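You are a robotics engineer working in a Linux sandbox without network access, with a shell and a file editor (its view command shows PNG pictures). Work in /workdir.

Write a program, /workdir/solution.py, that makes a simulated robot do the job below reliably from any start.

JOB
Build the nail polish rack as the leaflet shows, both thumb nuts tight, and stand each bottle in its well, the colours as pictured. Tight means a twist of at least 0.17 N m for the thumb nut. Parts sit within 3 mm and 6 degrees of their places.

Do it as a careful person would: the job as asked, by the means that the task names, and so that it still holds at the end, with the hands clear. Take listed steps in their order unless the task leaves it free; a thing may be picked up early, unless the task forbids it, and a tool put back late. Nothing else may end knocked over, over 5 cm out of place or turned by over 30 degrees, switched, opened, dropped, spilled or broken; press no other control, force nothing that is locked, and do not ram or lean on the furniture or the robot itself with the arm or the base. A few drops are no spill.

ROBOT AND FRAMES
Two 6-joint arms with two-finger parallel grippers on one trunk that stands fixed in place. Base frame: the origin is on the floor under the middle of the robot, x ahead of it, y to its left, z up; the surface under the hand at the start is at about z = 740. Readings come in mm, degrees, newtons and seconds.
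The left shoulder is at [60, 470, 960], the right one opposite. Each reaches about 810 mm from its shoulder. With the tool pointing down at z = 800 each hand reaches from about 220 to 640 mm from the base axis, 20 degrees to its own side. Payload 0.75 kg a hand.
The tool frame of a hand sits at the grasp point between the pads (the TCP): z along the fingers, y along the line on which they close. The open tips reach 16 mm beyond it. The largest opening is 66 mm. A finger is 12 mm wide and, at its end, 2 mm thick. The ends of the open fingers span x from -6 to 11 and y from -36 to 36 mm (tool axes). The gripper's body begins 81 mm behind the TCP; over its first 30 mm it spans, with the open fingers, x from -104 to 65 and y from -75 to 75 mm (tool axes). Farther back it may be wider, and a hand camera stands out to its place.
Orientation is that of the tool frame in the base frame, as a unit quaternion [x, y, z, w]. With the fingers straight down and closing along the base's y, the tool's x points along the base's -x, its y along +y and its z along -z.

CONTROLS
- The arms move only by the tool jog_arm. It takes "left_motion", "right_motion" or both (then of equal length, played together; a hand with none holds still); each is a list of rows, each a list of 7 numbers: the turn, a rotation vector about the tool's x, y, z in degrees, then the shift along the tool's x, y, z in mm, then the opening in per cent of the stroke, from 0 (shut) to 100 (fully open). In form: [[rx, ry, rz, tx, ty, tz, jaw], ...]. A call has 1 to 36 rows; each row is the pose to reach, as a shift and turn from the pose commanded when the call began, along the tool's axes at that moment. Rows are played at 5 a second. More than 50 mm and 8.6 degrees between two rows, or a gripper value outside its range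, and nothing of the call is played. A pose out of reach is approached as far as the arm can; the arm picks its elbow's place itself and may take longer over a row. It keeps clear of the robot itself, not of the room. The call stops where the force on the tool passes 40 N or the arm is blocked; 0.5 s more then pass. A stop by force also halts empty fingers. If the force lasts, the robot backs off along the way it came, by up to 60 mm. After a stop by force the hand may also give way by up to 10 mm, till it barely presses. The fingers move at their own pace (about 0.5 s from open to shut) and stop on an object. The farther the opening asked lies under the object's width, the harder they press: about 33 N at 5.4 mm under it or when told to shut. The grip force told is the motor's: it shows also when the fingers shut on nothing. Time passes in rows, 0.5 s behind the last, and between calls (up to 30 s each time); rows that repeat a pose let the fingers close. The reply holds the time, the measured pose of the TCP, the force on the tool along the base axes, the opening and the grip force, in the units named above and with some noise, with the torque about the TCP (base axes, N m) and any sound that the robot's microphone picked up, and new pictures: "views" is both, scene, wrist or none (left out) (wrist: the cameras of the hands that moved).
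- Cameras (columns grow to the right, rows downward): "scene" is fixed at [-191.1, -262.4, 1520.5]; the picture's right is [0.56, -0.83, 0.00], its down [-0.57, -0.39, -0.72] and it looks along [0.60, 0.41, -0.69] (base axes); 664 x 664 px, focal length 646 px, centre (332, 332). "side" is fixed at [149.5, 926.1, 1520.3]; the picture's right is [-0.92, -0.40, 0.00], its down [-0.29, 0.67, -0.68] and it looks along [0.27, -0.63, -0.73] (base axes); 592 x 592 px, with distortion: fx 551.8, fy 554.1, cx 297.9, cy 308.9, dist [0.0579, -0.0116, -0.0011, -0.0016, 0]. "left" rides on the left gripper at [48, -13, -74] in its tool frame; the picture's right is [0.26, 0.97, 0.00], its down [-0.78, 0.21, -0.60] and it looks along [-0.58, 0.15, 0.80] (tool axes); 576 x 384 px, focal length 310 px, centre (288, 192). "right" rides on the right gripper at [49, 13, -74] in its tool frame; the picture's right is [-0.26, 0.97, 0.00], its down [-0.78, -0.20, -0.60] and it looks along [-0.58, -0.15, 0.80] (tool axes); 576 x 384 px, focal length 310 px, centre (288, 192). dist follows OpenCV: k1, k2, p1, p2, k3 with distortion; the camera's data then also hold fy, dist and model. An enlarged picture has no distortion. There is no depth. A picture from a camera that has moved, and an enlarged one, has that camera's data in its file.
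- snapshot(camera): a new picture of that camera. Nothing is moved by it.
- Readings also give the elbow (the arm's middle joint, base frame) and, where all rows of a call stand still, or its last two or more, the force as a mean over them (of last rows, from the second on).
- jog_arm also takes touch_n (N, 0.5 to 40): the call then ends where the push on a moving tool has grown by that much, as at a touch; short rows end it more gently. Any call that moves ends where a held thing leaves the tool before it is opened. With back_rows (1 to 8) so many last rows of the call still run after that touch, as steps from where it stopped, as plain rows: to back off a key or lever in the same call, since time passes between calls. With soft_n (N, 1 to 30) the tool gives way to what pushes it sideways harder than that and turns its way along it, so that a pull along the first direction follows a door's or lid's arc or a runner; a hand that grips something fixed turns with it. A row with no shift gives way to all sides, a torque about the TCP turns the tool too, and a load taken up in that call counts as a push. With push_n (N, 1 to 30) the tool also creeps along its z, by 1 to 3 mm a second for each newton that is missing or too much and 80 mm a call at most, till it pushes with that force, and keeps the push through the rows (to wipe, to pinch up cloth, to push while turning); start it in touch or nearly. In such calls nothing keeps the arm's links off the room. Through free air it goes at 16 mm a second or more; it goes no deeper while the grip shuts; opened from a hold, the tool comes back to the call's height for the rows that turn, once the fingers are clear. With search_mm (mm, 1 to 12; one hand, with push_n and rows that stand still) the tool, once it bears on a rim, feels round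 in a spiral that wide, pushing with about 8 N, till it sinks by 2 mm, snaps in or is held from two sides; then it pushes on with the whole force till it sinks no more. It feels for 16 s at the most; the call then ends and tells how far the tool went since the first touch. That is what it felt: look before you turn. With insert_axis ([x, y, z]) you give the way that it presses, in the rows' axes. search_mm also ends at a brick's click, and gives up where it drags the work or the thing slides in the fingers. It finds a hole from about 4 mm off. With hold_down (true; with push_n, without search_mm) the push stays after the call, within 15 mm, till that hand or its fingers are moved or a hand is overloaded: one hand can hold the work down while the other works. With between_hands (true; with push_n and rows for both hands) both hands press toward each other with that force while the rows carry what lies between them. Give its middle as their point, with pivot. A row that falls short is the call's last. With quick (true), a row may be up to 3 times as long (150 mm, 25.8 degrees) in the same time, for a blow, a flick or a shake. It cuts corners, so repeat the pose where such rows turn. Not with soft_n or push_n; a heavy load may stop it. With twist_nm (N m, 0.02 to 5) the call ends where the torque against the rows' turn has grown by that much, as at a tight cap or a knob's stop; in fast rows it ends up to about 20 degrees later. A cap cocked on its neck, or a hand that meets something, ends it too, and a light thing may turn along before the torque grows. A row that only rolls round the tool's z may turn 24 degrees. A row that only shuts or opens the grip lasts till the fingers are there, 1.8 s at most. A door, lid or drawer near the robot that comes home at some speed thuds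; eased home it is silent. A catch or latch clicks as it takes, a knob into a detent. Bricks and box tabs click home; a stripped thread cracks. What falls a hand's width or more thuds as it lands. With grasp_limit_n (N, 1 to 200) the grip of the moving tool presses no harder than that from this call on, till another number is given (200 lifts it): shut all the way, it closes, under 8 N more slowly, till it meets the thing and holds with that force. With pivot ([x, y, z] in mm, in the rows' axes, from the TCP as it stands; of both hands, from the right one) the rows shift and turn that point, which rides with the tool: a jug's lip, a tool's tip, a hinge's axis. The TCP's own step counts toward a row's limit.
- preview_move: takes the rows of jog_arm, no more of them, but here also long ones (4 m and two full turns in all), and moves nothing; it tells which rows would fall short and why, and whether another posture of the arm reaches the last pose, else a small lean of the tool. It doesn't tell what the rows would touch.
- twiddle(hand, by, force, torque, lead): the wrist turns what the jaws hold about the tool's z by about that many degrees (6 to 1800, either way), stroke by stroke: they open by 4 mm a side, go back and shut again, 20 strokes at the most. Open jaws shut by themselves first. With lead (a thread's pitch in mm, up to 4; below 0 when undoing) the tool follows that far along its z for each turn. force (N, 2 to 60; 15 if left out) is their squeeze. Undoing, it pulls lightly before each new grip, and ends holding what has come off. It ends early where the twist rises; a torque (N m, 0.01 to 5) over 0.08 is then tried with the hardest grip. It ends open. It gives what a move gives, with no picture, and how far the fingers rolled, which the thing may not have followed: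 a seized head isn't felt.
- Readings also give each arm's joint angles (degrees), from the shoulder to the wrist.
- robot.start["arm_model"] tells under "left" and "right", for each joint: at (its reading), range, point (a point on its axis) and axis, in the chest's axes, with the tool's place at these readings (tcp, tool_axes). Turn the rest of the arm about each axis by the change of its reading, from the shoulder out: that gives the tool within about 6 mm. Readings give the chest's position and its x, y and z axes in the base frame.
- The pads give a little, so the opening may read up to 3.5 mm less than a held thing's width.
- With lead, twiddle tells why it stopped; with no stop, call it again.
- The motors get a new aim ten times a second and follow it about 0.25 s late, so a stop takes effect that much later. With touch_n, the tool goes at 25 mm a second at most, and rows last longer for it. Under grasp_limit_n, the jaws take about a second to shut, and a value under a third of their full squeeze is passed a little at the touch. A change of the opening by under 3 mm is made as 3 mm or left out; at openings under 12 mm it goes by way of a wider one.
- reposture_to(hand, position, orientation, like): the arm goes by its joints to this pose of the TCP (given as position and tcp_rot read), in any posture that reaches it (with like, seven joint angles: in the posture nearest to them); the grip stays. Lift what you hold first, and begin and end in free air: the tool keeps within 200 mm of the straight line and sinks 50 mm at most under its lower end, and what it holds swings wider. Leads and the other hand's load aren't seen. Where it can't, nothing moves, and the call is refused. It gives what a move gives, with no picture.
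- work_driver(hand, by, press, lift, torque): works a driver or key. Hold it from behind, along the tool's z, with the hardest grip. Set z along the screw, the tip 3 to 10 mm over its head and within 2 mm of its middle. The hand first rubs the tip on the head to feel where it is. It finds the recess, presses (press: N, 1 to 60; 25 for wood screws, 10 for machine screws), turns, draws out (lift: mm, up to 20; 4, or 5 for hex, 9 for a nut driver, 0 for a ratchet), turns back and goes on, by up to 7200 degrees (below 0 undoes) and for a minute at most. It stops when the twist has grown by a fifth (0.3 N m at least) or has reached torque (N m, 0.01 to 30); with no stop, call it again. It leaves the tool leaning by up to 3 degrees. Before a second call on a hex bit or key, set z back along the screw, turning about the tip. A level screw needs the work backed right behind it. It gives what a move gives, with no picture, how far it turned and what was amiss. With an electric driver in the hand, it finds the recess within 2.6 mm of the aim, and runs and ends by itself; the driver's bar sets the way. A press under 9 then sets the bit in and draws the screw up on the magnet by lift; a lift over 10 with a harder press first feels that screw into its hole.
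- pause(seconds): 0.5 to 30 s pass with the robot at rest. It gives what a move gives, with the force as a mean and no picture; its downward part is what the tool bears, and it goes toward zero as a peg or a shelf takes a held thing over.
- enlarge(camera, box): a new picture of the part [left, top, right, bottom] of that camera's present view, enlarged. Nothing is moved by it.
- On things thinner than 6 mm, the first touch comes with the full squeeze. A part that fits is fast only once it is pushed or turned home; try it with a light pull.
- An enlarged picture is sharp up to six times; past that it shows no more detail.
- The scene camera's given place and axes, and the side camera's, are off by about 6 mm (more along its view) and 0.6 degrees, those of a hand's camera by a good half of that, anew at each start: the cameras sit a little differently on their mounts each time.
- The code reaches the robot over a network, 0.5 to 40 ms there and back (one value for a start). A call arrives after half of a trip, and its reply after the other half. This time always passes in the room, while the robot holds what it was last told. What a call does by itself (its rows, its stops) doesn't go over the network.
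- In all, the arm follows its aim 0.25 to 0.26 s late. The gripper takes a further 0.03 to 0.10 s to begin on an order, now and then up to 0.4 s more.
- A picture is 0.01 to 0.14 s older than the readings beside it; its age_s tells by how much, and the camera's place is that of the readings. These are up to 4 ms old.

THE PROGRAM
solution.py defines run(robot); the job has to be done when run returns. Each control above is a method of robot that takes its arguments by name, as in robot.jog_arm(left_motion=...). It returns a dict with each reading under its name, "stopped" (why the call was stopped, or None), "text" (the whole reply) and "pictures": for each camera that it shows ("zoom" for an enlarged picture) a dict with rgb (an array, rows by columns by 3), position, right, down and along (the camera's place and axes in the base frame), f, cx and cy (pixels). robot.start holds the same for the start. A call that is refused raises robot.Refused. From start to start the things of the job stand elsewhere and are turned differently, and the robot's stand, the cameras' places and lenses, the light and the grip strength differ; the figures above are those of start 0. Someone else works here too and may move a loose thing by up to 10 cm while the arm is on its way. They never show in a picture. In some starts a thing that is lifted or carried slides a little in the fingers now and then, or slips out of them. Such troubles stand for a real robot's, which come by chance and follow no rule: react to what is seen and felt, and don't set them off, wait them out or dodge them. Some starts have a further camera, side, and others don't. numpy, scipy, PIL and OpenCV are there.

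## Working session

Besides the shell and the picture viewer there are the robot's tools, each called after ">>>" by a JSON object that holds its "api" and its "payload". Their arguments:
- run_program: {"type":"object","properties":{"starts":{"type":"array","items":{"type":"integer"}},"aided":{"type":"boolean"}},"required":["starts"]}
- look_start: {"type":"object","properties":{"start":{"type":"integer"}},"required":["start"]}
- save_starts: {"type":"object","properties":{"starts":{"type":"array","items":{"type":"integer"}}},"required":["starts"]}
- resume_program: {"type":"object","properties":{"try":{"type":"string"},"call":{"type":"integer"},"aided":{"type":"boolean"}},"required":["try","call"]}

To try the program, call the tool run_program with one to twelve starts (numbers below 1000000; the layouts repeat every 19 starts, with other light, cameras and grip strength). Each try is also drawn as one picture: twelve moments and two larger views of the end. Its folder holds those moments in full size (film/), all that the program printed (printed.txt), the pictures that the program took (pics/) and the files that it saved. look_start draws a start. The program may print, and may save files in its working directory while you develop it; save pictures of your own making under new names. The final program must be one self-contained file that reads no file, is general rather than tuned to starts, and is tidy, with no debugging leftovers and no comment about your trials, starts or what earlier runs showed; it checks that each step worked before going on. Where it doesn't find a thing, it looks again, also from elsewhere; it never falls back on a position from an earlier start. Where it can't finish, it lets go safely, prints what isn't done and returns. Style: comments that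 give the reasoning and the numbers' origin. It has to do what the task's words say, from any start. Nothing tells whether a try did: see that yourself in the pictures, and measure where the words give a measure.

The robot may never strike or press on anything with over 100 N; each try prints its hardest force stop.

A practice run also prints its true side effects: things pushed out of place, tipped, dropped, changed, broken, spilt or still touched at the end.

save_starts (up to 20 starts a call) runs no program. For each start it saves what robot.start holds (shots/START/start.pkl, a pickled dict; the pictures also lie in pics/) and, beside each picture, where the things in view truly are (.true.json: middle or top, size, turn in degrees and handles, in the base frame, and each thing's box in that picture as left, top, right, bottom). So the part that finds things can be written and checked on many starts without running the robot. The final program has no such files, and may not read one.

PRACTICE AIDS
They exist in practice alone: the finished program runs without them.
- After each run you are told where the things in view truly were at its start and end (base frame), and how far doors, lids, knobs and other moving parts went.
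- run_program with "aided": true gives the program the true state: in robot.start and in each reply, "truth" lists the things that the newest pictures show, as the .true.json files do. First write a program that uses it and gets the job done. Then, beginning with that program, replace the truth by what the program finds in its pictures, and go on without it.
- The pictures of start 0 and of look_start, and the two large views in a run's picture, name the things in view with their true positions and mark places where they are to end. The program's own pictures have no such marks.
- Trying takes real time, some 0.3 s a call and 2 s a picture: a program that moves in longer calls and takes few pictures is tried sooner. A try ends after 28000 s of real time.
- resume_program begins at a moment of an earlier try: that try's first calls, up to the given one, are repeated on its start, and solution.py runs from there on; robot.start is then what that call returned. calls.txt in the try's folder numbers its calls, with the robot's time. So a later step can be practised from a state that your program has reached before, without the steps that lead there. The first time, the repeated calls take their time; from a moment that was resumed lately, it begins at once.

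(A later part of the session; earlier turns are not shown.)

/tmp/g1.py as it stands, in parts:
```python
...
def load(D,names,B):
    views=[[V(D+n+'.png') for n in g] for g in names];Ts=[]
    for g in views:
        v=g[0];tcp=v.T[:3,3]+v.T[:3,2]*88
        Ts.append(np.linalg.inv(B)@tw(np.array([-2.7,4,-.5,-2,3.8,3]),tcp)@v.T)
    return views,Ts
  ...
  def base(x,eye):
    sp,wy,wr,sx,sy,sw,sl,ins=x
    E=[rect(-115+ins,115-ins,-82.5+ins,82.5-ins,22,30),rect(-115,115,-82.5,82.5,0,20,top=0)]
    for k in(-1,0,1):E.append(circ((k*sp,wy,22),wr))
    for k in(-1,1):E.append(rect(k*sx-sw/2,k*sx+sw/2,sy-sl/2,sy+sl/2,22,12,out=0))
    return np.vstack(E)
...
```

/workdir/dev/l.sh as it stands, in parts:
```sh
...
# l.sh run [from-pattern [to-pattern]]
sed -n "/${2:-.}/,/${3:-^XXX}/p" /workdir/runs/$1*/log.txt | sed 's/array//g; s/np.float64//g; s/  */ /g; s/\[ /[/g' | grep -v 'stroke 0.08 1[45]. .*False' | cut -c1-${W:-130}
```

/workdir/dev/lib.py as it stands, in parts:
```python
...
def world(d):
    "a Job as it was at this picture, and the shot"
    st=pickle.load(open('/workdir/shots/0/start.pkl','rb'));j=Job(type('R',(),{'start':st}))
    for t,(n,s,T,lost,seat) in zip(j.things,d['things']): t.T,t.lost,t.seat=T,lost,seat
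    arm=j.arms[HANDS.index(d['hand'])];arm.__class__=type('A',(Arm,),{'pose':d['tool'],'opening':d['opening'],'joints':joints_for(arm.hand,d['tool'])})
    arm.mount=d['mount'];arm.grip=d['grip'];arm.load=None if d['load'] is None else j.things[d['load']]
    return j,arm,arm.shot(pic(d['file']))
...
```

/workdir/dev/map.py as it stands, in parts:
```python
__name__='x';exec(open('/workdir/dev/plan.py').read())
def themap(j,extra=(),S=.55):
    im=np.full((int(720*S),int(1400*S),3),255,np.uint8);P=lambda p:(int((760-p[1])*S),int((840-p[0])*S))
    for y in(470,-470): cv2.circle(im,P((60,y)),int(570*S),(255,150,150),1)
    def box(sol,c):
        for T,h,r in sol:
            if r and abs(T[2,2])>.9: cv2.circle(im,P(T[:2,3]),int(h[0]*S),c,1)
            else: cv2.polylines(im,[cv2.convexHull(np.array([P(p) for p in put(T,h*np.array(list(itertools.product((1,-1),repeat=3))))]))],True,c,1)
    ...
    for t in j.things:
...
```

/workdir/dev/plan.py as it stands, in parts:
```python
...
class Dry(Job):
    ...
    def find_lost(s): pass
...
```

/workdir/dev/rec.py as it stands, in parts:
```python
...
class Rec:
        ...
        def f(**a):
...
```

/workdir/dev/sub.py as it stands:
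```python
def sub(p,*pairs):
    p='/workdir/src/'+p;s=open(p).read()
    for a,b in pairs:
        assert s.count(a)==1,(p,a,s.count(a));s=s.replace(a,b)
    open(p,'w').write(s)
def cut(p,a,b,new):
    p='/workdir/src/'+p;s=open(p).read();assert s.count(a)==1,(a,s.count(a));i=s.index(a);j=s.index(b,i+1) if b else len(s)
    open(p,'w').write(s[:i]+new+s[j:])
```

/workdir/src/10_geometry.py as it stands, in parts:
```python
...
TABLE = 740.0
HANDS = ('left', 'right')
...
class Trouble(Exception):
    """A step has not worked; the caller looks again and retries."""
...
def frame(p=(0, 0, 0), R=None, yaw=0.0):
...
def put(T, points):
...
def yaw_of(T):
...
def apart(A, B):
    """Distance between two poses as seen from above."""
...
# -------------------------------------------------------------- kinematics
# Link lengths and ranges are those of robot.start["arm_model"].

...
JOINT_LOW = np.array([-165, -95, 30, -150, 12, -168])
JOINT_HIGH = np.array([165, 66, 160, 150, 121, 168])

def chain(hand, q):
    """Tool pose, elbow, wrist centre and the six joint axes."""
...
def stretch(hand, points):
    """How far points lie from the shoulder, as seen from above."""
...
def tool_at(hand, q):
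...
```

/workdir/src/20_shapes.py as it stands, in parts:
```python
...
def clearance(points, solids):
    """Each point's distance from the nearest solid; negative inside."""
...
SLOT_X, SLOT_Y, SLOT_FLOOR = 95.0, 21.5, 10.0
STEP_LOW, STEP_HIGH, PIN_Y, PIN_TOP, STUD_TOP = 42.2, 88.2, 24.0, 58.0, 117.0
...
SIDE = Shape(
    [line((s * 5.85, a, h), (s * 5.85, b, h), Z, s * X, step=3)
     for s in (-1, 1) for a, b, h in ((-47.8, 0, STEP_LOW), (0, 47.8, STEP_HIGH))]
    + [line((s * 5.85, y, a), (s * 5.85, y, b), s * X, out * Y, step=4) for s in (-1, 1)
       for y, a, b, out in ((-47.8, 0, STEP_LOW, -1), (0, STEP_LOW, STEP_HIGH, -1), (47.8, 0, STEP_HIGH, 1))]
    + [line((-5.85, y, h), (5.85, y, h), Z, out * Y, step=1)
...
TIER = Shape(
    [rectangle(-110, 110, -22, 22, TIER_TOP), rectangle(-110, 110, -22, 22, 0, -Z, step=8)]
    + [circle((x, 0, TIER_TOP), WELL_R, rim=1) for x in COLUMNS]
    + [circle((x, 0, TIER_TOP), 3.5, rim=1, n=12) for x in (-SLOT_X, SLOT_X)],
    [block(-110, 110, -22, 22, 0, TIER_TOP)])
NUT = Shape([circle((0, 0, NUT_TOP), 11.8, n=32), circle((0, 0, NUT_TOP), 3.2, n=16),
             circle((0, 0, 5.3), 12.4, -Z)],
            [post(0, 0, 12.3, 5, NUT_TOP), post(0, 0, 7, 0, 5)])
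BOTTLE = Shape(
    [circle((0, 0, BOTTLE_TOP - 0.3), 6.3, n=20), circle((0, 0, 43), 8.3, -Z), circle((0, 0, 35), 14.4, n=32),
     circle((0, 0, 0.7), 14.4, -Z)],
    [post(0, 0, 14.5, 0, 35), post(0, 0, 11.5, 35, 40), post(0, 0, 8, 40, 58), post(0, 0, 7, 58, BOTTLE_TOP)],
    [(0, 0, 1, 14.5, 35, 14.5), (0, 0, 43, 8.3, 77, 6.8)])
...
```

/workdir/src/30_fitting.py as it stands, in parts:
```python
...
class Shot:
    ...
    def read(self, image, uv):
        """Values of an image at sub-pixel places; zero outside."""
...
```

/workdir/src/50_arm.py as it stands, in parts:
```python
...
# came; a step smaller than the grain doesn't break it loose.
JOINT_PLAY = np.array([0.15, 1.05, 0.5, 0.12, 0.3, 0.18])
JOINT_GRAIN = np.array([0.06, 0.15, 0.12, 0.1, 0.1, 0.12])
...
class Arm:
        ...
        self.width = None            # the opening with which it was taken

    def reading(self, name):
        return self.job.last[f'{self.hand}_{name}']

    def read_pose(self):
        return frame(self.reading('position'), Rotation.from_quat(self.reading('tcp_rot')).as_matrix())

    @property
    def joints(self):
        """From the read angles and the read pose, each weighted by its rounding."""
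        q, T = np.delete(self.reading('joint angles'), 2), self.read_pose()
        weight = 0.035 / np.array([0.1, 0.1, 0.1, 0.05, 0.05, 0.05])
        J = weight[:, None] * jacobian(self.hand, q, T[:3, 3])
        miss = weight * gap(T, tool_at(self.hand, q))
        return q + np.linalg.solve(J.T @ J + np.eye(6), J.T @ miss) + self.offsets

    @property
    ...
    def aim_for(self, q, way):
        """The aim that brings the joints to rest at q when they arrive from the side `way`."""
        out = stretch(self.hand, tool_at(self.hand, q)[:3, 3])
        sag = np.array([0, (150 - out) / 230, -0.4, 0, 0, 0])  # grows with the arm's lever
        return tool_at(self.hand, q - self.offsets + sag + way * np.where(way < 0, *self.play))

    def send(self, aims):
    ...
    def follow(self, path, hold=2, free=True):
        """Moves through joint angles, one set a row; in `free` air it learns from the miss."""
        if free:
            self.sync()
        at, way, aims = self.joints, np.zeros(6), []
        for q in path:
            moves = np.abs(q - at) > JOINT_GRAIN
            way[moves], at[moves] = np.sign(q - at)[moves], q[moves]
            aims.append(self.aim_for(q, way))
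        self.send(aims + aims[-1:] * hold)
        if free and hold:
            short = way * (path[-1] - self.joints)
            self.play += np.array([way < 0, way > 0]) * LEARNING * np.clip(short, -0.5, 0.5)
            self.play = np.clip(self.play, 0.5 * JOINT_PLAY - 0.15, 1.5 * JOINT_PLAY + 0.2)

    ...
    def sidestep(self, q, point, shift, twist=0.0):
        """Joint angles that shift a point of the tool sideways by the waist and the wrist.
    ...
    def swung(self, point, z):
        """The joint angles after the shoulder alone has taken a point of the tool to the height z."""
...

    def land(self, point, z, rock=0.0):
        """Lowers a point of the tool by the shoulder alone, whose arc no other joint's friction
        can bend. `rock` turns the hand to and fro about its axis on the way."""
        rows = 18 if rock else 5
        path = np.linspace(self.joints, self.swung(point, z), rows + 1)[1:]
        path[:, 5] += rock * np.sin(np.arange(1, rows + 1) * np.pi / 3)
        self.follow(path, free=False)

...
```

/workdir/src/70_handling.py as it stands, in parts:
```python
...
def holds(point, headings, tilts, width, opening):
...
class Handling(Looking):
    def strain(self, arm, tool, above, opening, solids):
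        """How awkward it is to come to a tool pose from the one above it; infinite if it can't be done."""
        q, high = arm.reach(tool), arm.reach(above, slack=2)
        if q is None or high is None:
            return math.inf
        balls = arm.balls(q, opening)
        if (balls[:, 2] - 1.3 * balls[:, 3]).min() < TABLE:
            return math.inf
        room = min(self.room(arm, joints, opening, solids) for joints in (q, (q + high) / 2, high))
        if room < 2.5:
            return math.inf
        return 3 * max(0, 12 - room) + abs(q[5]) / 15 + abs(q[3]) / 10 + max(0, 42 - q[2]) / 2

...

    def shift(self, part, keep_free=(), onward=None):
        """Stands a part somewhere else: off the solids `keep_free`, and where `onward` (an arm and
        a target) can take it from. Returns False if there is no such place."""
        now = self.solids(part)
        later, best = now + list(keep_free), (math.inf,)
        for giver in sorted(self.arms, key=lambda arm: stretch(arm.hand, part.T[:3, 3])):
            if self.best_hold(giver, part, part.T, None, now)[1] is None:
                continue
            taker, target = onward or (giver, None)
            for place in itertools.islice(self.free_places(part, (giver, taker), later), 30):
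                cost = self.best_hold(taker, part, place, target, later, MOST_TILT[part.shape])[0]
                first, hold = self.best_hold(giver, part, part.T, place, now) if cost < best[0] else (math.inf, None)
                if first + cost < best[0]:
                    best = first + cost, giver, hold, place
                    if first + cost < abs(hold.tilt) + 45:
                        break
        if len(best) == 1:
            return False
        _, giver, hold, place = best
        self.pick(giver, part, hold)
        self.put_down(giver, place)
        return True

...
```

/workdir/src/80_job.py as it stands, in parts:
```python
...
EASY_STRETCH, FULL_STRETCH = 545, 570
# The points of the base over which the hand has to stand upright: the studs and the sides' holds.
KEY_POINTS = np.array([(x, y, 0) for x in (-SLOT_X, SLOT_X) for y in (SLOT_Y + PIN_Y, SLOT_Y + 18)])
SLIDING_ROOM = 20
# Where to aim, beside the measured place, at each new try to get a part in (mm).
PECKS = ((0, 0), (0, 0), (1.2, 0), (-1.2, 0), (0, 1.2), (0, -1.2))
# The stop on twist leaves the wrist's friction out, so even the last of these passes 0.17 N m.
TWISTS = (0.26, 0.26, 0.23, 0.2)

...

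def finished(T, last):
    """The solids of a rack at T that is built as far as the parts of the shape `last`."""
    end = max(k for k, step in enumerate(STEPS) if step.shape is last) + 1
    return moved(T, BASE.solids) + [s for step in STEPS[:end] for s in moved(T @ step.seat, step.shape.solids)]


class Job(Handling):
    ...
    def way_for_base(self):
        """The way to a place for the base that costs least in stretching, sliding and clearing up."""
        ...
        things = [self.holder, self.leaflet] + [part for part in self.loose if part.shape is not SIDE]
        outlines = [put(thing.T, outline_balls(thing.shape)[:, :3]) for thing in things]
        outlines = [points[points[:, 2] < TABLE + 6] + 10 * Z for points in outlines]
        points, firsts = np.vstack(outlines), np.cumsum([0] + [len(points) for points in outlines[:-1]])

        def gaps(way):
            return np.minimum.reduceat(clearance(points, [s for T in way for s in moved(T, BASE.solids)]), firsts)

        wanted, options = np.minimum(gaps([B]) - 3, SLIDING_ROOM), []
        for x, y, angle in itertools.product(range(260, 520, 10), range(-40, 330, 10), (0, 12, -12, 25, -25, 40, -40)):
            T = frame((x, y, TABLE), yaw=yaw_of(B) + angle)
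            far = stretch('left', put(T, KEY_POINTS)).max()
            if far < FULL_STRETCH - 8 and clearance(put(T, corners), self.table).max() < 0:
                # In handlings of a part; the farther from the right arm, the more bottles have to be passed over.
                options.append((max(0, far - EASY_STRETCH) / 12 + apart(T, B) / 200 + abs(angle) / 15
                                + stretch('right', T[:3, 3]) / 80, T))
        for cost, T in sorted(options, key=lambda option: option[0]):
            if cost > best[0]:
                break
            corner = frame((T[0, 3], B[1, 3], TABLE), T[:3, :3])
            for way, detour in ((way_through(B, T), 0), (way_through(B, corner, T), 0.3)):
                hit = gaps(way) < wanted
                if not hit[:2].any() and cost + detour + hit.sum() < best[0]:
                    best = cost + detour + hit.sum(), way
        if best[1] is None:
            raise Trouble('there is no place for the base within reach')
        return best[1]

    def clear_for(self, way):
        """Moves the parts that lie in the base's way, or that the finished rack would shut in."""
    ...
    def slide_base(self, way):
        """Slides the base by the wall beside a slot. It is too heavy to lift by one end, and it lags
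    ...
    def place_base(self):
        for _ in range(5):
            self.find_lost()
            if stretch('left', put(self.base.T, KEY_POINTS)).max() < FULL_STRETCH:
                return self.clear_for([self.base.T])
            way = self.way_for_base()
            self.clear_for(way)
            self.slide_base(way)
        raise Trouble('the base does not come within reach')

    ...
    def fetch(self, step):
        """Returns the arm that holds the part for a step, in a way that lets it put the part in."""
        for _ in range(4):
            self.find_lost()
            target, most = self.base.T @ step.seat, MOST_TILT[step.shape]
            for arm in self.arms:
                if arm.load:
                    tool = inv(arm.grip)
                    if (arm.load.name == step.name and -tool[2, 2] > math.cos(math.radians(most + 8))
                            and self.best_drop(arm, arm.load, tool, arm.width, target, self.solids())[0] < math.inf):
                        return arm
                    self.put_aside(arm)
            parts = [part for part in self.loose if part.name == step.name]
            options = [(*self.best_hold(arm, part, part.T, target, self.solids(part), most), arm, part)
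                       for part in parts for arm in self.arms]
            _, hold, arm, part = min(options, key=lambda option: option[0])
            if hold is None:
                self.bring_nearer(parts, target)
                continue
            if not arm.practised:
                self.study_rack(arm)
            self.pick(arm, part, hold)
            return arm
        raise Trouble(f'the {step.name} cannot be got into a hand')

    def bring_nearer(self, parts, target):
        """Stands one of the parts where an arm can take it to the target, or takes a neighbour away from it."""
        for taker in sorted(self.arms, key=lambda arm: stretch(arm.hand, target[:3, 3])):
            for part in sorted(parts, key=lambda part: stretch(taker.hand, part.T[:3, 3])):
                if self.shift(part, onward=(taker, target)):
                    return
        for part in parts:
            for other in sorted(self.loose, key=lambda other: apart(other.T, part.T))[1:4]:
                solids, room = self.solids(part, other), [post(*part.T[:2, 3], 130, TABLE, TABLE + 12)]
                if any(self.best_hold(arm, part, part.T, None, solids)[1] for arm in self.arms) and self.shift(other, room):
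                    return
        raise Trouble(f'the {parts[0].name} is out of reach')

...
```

View /tmp/m.png

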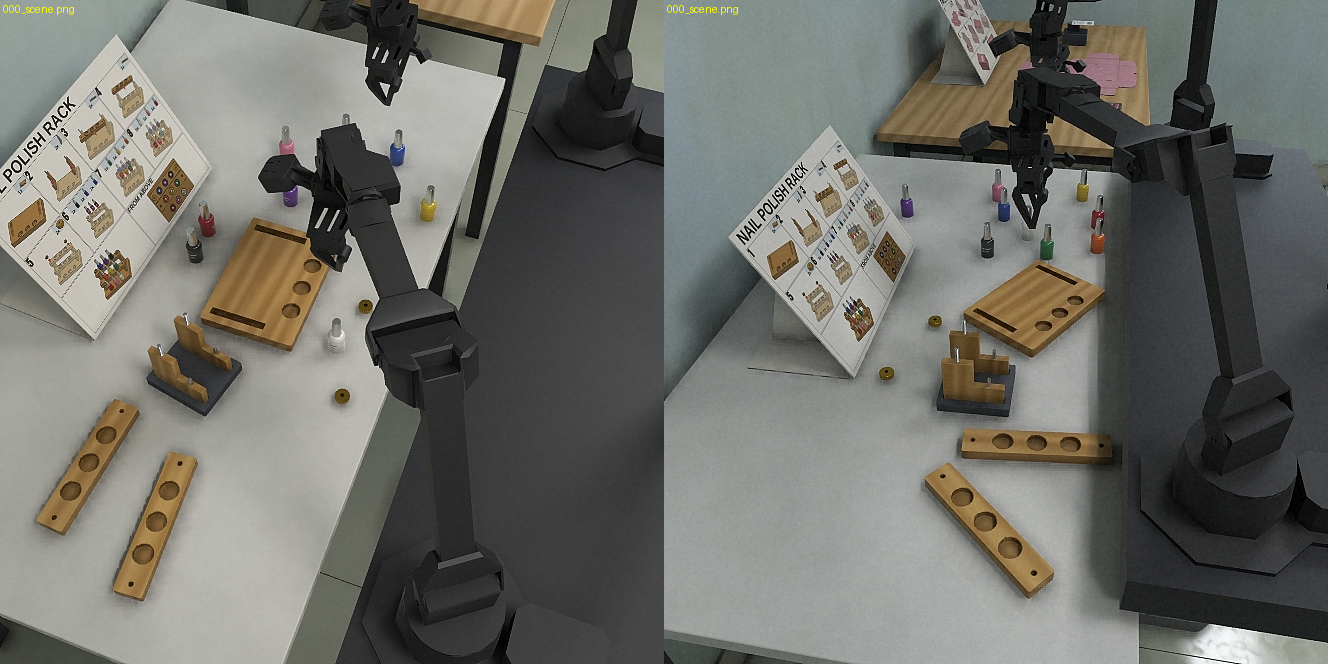

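```bash
cd /workdir; cat > /tmp/t.py <<'EOF'
exec(open('/workdir/dev/map.py').read())
st=pickle.load(open('/workdir/shots/0/start.pkl','rb'));m=st['arm_model']['right']
print([j.get('range') for j in (m['joints'] if 'joints' in m else m)])
for L in range(19):
    j=Dry(L);f=lambda sh,hs:sorted([round(min(stretch(h,p.T[:3,3]) for h in hs)) for p in j.parts if p.shape is sh])[::-1][:3]
    print(L,'bot',f(BOTTLE,HANDS),'nut',f(NUT,HANDS),'tier',f(TIER,HANDS),'side',f(SIDE,HANDS),'base',j.base.T[:2,3].round(),round(yaw_of(j.base.T)),round(stretch('left',put(j.base.T,KEY_POINTS)).max()))
EOF
python3 /tmp/t.py
```

```text
Traceback (most recent call last):
  File "/tmp/t.py", line 3, in <module>
    print([j.get('range') for j in (m['joints'] if 'joints' in m else m)])
           ^^^^^
AttributeError: 'str' object has no attribute 'get'
```

```bash
cd /workdir; sed -i "3s/.*/print(m['range'])/" /tmp/t.py; python3 /tmp/t.py
```

```text
[[-175.0, 175.0], [-104.0, 70.0], [0.0, 0.0], [2.0, 178.0], [-175.0, 175.0], [-105.0, 126.0], [-175.0, 175.0]]
0 bot [676, 632, 617] nut [460, 425] tier [411, 403] side [342, 329] base [346.  21.] 7 547
1 bot [603, 554, 548] nut [337, 314] tier [417, 315] side [436, 412] base [419. 106.] -3 563
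2 bot [662, 610, 551] nut [646, 339] tier [305, 248] side [411, 379] base [461. 119.] 99 588
3 bot [689, 681, 659] nut [418, 271] tier [576, 472] side [436, 403] base [517.  83.] 93 642
4 bot [657, 535, 501] nut [397, 326] tier [574, 487] side [539, 536] base [523.  -9.] -67 771
5 bot [605, 506, 501] nut [372, 295] tier [363, 253] side [477, 455] base [403. 100.] -90 606
6 bot [703, 621, 592] nut [297, 228] tier [525, 372] side [514, 502] base [439.  56.] 92 615
7 bot [743, 664, 653] nut [542, 501] tier [460, 435] side [597, 576] base [464. -63.] 176 767
8 bot [713, 679, 631] nut [449, 362] tier [515, 359] side [579, 567] base [444.  66.] -91 658
9 bot [560, 518, 500] nut [689, 342] tier [436, 366] side [553, 514] base [430. -10.] -80 711
10 bot [636, 633, 593] nut [475, 273] tier [450, 285] side [498, 454] base [500.  87.] -166 677
11 bot [658, 645, 575] nut [470, 466] tier [462, 341] side [551, 531] base [535.  14.] -38 751
12 bot [648, 516, 431] nut [594, 555] tier [294, 265] side [433, 395] base [344.  20.] -121 619
13 bot [541, 522, 510] nut [478, 459] tier [353, 278] side [450, 430] base [443. 122.] -89 617
14 bot [626, 557, 501] nut [565, 548] tier [468, 463] side [650, 616] base [580. -22.] 92 762
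15 bot [642, 620, 618] nut [682, 431] tier [361, 354] side [552, 540] base [414.  -2.] -89 694
16 bot [572, 543, 507] nut [383, 327] tier [440, 379] side [500, 472] base [482.  79.] -87 676
17 bot [642, 554, 500] nut [559, 347] tier [560, 328] side [501, 467] base [423. -54.] 83 688
18 bot [748, 717, 559] nut [536, 395] tier [575, 435] side [566, 547] base [502.   0.] -90 746
```

```bash
cd /workdir; grep -h misfit runs/027_start4*/log.txt | sed 's/array//g; s/np.float64//g; s/  */ /g;s/[(),]//g' | cut -c8-80 | paste - - | head -20
cat > /tmp/e.py <<'EOF'
exec(open('/workdir/dev/sub.py').read())
sub('10_geometry.py',("[165, 66, 160,","[165, 68.3, 160,"))
sub('50_arm.py',
("""        out = stretch(self.hand, tool_at(self.hand, q)[:3, 3])
        sag = np.array([0, (150 - out) / 230, -0.4, 0, 0, 0])  # grows with the arm's lever
        return tool_at(self.hand, q - self.offsets + sag + way * np.where(way < 0, *self.play))
""","""        # The shoulder's sag and friction both grow with the arm's lever.
        lever = stretch(self.hand, chain(self.hand, q)[2]) / 450
        sag = np.array([0, 1.35 * lever, 0.35, 0, 0.08, 0])
        play = np.where(way < 0, *self.play) + (0, 0.75 * (lever - 1), 0, 0, 0, 0)
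        return tool_at(self.hand, q - self.offsets - sag + way * play)
"""),
("[0.15, 1.05, 0.5, 0.12, 0.3, 0.18]","[0.12, 1.08, 0.4, 0.1, 0.22, 0.12]"),
("0.5 * JOINT_PLAY - 0.15, 1.5 * JOINT_PLAY + 0.2)","0.3 * JOINT_PLAY - 0.1, 1.7 * JOINT_PLAY + 0.2)"))
cut('50_arm.py',"    def land(","    @property\n    def rolled",'''    def land(self, point, z, rock=0.0, shift=(0, 0)):
        """Lowers a point of the tool by the shoulder alone, whose arc no other joint's friction can
        bend. `rock` turns the hand to and fro about its axis on the way; `shift` adds a sidestep."""
        rows = 18 if rock else 5
        path = np.linspace(self.joints, self.sidestep(self.swung(point, z), point, shift), rows + 1)[1:]
        path[:, 5] += rock * np.sin(np.arange(1, rows + 1) * np.pi / 3)
        self.follow(path, free=False)

''')
sub('70_handling.py',
("max(0, 42 - q[2]) / 2","max(0, 58 - q[2])"),
("""keep_free=(), onward=None):""","""keep_free=(), onward=None, limit=math.inf):"""),
("""Returns False if there is no such place.""","""Returns False if there is no such place at a cost under the limit."""),
("now + list(keep_free), (math.inf,)","now + list(keep_free), (limit,)"),
("if first + cost < abs(hold.tilt) + 45:","if cost < 40 and first < abs(hold.tilt) + 50:"))
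sub('80_job.py',
("TWISTS = (0.26, 0.26, 0.23, 0.2)","TWISTS = (0.25, 0.24, 0.23, 0.22, 0.21, 0.2, 0.19)"),
("PECKS = ((0, 0), (0, 0), (1.2, 0)","PECKS = ((0, 0), (0, 0), (0, 0), (1.2, 0)"),
("def finished(T, last):",'''def effort(T, spare=0):
    """What the stretching costs, in handlings of a part, if the rack is built at T."""
    far = np.array([stretch(hand, put(T, KEY_POINTS)) for hand in HANDS])
    # The kit lies by the left arm. If need be, the right one is passed the parts for its end.
    for most, passing in ((far[0].max(), 0), (far.min(0).max(), 10)):
        if most < FULL_STRETCH - spare:
            return max(0, most - EASY_STRETCH) / 12 + passing
    return math.inf


def finished(T, last):'''),
("for x in (-SLOT_X, SLOT_X) for y in (SLOT_Y + PIN_Y, SLOT_Y + 18)])","for x in (-SLOT_X, 0, SLOT_X) for y in (SLOT_Y + PIN_Y, SLOT_Y + 18)])"),
("the studs and the sides' holds.","the studs and the holds on sides and tiers."))
cut('80_job.py',"        wanted, options =","        for cost, T in sorted",'''        def overhang(T):
            return clearance(put(T, corners), self.table).max()

        # The farther the rack is from the right arm, the more bottles have to be passed over.
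        wanted, options = np.minimum(gaps([B]) - 3, SLIDING_ROOM), [(effort(B) + stretch('right', B[:3, 3]) / 80, B)]
        for x, y, angle in itertools.product(range(260, 520, 10), range(-40, 330, 10), (0, 12, -12, 25, -25)):
            T = frame((x, y, TABLE), yaw=yaw_of(B) + angle)
            if overhang(T) < max(0, overhang(B)):
                options.append((effort(T, 8) + 1 + apart(T, B) / 200 + abs(angle) / 12 + stretch('right', T[:3, 3]) / 80, T))
''')
sub('80_job.py',("            if cost > best[0]:\n                break\n            corner","            if cost >= best[0]:\n                break\n            corner"))
cut('80_job.py',"            if stretch('left', put(self.base.T, KEY_POINTS))","        raise Trouble('the base does not come",'''            way = [self.base.T] if effort(self.base.T) < 10 else self.way_for_base()
            self.clear_for(way)
            if len(way) == 1:
                return
            self.slide_base(way)
''')
cut('80_job.py',"            _, hold, arm, part = min(options","            if not arm.practised",'''            cost, hold, arm, part = min(options, key=lambda option: option[0])
            # Passing a part on is worth it where that saves 25 degrees of tilt, or as much other strain.
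            if cost > 50 and (hold is None or tries == 0) and self.bring_nearer(parts, target, cost - 25):
                continue
            if hold is None:
                self.make_room(parts)
                continue
''')
sub('80_job.py',("        for _ in range(4):\n            self.find_lost()\n            target","        for tries in range(5):\n            self.find_lost()\n            target"))
cut('80_job.py',"    def bring_nearer","        for part in parts:\n            for other",'''    def bring_nearer(self, parts, target, limit):
        """Stands one of the parts where an arm can take it to the target."""
        return any(self.shift(part, onward=(taker, target), limit=limit)
                   for taker in sorted(self.arms, key=lambda arm: stretch(arm.hand, target[:3, 3]))
                   for part in sorted(parts, key=lambda part: stretch(taker.hand, part.T[:3, 3])))

    def make_room(self, parts):
        """Takes away a neighbour that keeps the hands from one of the parts."""
''')
EOF
python3 /tmp/e.py; sed -i "s/round(stretch('left',put(j.base.T,KEY_POINTS)).max())/round(stretch('left',put(j.base.T,KEY_POINTS)).max()),round(effort(j.base.T),1)/" dev/plan.py
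python3 dev/plan.py 12 18 0 1 2 3 4 5 6 7 > /tmp/a & python3 dev/plan.py 8 9 10 11 13 14 15 16 17 >/tmp/b; wait; cat /tmp/a /tmp/b
```

```text
side [0.95 133 [-0.2 0.  -1.7 0.3 -0.3 0.1]]	side [0.91 129 [-0.2 -0.1 -1.5 0.1 -0.3 -0. ]]
tier [0.97 132 [ 0.2 -0.1 -0.5 0.  -0.6 0.1]]	tier [0.93 113 [ 0.6 -0.8 -0.9 -0.  -0.3 0.1]]
thumb nut [0.84 48 [-0.6 -0.1 0.2 0.6 0.5 -0. ]]	thumb nut [0.98 57 [-0.1 0.7 -0.2 0.3 0.1 0. ]]
blue bottle [0.85 80 [ 0.3 0.5 1.1 -0.1 -0.7 0. ]]	purple bottle [0.84 80 [ 0.1 0.2 0.8 0.1 -0.5 0. ]]
black bottle [0.85 56 [ 0.9 -1.  1.2 -0.4 -0.7 0. ]]	orange bottle [0.89 55 [-1.3 -0.2 -0.2 -0.8 -0.2 0. ]]
yellow bottle [0.89 79 [ 1.5 -0.1 0.8 0.2 -0.4 -0. ]]	green bottle [0.93 87 [ 0.3 -0.5 0.8 0.4 -0.2 0. ]]
red bottle [0.81 77 [ 0.7 -0.1 1.  0.3 0.4 0. ]]	pink bottle [0.94 66 [ 0.3 -1.5 1.8 0.1 -0.4 0. ]]
white bottle [0.95 89 [-0.  0.1 1.6 0.1 -0.1 0. ]]	side [0.93 127 [-0.1 -0.  -0.7 -0.2 0.3 -0. ]]
side [0.87 119 [-0.2 -0.2 -0.2 -0.4 0.3 -0.2]]	tier [0.96 135 [ 0.6 -0.2 -1.  -0.1 -0.1 0.2]]
tier [0.96 119 [ 0.5 -0.1 -0.9 -0.  -0.1 0.1]]	thumb nut [0.86 49 [-0.2 0.3 -0.1 -0.1 0.6 0. ]]
thumb nut [0.97 56 [-0.3 0.3 -0.  0.  -0.5 -0. ]]	blue bottle [0.89 82 [ 1.  0.2 -1.1 0.  -0.  -0. ]]
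purple bottle [0.89 82 [ 1.4 -0.6 -1.2 0.2 -0.1 -0. ]]	black bottle [0.87 80 [ 0.8 0.3 -1.9 0.4 0.4 -0. ]]
orange bottle [0.87 82 [ 0.4 -0.2 2.2 0.3 -0.7 0. ]]	yellow bottle [0.82 77 [ 1.3 0.2 1.5 0.2 -0.6 0. ]]
green bottle [0.86 81 [ 0.6 0.1 1.5 0.2 -0.4 0. ]]	red bottle [0.97 89 [-0.  -0.4 -2.1 0.6 -0.5 0. ]]
pink bottle [0.86 80 [-0.3 -1.1 -2.1 0.7 -0.4 -0. ]]	white bottle [0.82 78 [-0.4 -0.1 0.7 -0.  -0.3 0. ]]
12 12s 619 11.9 16 Lsid Lsid20 Ltie Ltie Lthu Lthu>(242,78) Rthu Rblu20 Rpur30 Rbla Rora20 Ryel Rgre Rred20 Rpin Rwhi
18 46s 541 0.0 25 Lthu>(375,315) Lthu>(418,375) Lwhi>(410,450) SLIDEl0(350,140,0;207) Lsid Lsid10 Ltie Ltie Lthu Lthu Rblu>(312,-38) Lblu Rpur>(312,-38) Lpur Rbla54>(312,-38) Lbla Rora>(312,-38) Lora Ryel>(312,-38) Lyel Rgre20 Rred46>(312,-38) Lred10 Rpin30 Lwhi
0 63s 547 0.2 16 Lsid Lsid Ltie Ltie Lthu Lthu20>(398,172) Lthu Rblu10 Rpur20 Lbla30 Rora Ryel10 Rgre20 Rred Rpin Lwhi10
1 30s 563 1.5 19 Lsid Lsid Ltie Ltie Lthu Lthu Lblu10 Rpur>(268,-25) Lpur Rbla>(268,-25) Lbla Rora30 Ryel10>(268,-25) Lyel Rgre>(268,-25) Lgre Rred10 Rpin20 Lwhi
2 30s 546 0.1 24 SLIDEl0(420,140,0;46) Lsid Lsid Ltie Ltie Lthu-10>(280,115) Lthu Lthu20>(538,295) Lthu Rblu30 Rpur>(282,15) Lpur Rbla>(282,15) Lbla Rora>(282,15) Lora Lyel10 Lgre10 Rred>(285,-12) Lred Rpin>(285,-12) Lpin Rwhi30>(285,-10) Lwhi
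3 31s 546 0.1 21 Lblu>(442,508) Lthu>(338,258) SLIDEl0(360,90,0;157) Lsid Lsid Ltie Ltie Lthu Lthu Lblu Rpur20 Lbla30 Rora30 Lyel30 Rgre>(312,-90) Lgre10 Rred-30 Rpin>(312,-90) Lpin10 Rwhi>(312,-90) Lwhi10
4 24s 546 0.1 22 Lwhi>(400,385) SLIDEl0(400,190,0;234) Lsid Lsid Ltie Ltie Lthu Lthu Rblu30>(272,-2) Lblu Lpur Rbla>(272,-2) Lbla Lora Ryel>(272,-2) Lyel Rgre>(272,-2) Lgre Lred10 Rpin>(272,-5) Lpin Lwhi
5 24s 540 0.0 19 Rbla>(248,-130) Lthu>(358,275) SLIDEl0(290,100,0;113) Lsid Lsid Ltie Ltie Lthu Lthu Rblu>(205,-50) Lblu Rpur20 Rbla10 Lora Ryel20 Rgre10 Rred20 Rpin20 Rwhi
6 13s 540 0.0 20 SLIDEl0(350,90,0;95) Lsid Lsid Ltie Ltie Lthu Lthu Rblu10 Rpur20 Lbla20 Rora10 Ryel>(312,-90) Lyel10 Lgre46>(400,270) Lgre Rred30 Rpin>(312,-90) Lpin10 Rwhi20>(312,-90) Lwhi10
7 20s 556 0.9 27 Rthu>(338,-215) Lthu>(408,420) SLIDEl10(390,150,12;225) Lsid10 Lsid20 Ltie Ltie Lthu Rthu>(310,-25) Lthu Rblu>(312,-25) Lblu Rpur>(312,-25) Lpur Rbla30 Rora>(312,-25) Lora Ryel30>(312,-25) Lyel Rgre>(312,-25) Lgre Rred60>(312,-10) Lred Rpin10>(312,-25) Lpin10 Rwhi30>(312,-25) Lwhi
8 23s 541 0.0 22 SLIDEl0(350,140,0;120) Lsid10 Lsid10 Ltie Ltie Lthu Lthu-20>(380,315) Lthu Lblu46>(498,210) Lblu Rpur30>(312,-38) Lpur Rbla30 Rora20>(312,-38) Lora Ryel>(312,-38) Lyel Rgre20 Rred>(312,-38) Lred10 Rpin30 Lwhi20
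9 22s 546 0.0 23 Rpur>(462,-215) Lthu>(408,412) SLIDEl0(340,130,0;166) Lsid Lsid Ltie Ltie Lthu Lthu38>(545,320) Lthu Rblu>(282,-60) Lblu10 Rpur>(282,-60) Lpur10 Rbla-30 Rora>(282,-60) Lora10 Ryel>(282,-60) Lyel Rgre20 Rred30 Rpin20 Rwhi10
10 20s 557 1.0 22 Lthu>(352,278) SLIDEl0(360,130,-25;146) Lsid Lsid Ltie Ltie Lthu Lthu Rblu30 Rpur20 Lbla Rora>(275,-8) Lora Lyel30 Rgre>(275,-8) Lgre Rred>(275,-8) Lred Rpin20>(275,-8) Lpin Rwhi20>(275,-8) Lwhi
11 48s 559 1.2 22 Lthu>(430,252) SLIDEl0(400,110,25;166) Lsid Lsid Ltie Ltie Lthu Rthu>(310,-25) Lthu Rblu30>(312,-25) Lblu Rpur>(312,-25) Lpur Rbla>(312,-25) Lbla Rora30 Ryel30 Rgre>(312,-25) Lgre Rred10 Rpin20 Rwhi30
13 24s 543 0.0 18 Lthu>(410,442) SLIDEl0(310,110,0;134) Lsid Lsid Ltie Ltie Lthu Lthu Rblu>(225,-70) Lblu Rpur30 Rbla20 Lora30 Ryel20 Rgre10 Rred-30 Rpin20 Rwhi
14 59s 540 0.0 25 Ryel>(360,-275) Ltie>(408,402) Rthu>(492,-200) Lthu>(490,198) SLIDEl20(350,90,0;256) Lsid20 Lsid-30>(568,450) Lsid Ltie Ltie Rthu Lthu Rblu10 Rpur20 Rbla30 Rora10 Ryel>(312,-90) Lyel10 Rgre>(312,-90) Lgre10 Rred-30 Rpin>(312,-90) Lpin10 Rwhi>(312,-90) Lwhi10
15 20s 546 0.1 19 Lthu>(562,385) SLIDEl0(330,120,0;148) Lsid Lsid Ltie Ltie Lthu Lthu38>(440,290) Lthu Lblu20 Lpur30 Rbla20 Rora>(290,-60) Lora10 Ryel20 Rgre20 Rred30 Rpin20 Rwhi10
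16 50s 546 0.1 22 Lred>(505,452) Rgre>(365,-175) Lpur>(568,500) SLIDEl10(330,120,0;157) Lsid Lsid Ltie Ltie Lthu Lthu10>(380,325) Lthu Rblu>(280,-58) Lblu Lpur Rbla20 Lora20 Ryel>(285,-60) Lyel10 Rgre20 Lred Rpin20 Rwhi10
17 9s 558 1.0 17 Lthu>(348,222) SLIDEl0(370,20,-25;91) Lsid Lsid Ltie Ltie Lthu Lthu Rblu Rpur10 Rbla20 Rora Ryel10 Rgre20 Rred Rpin20 Rwhi20
```

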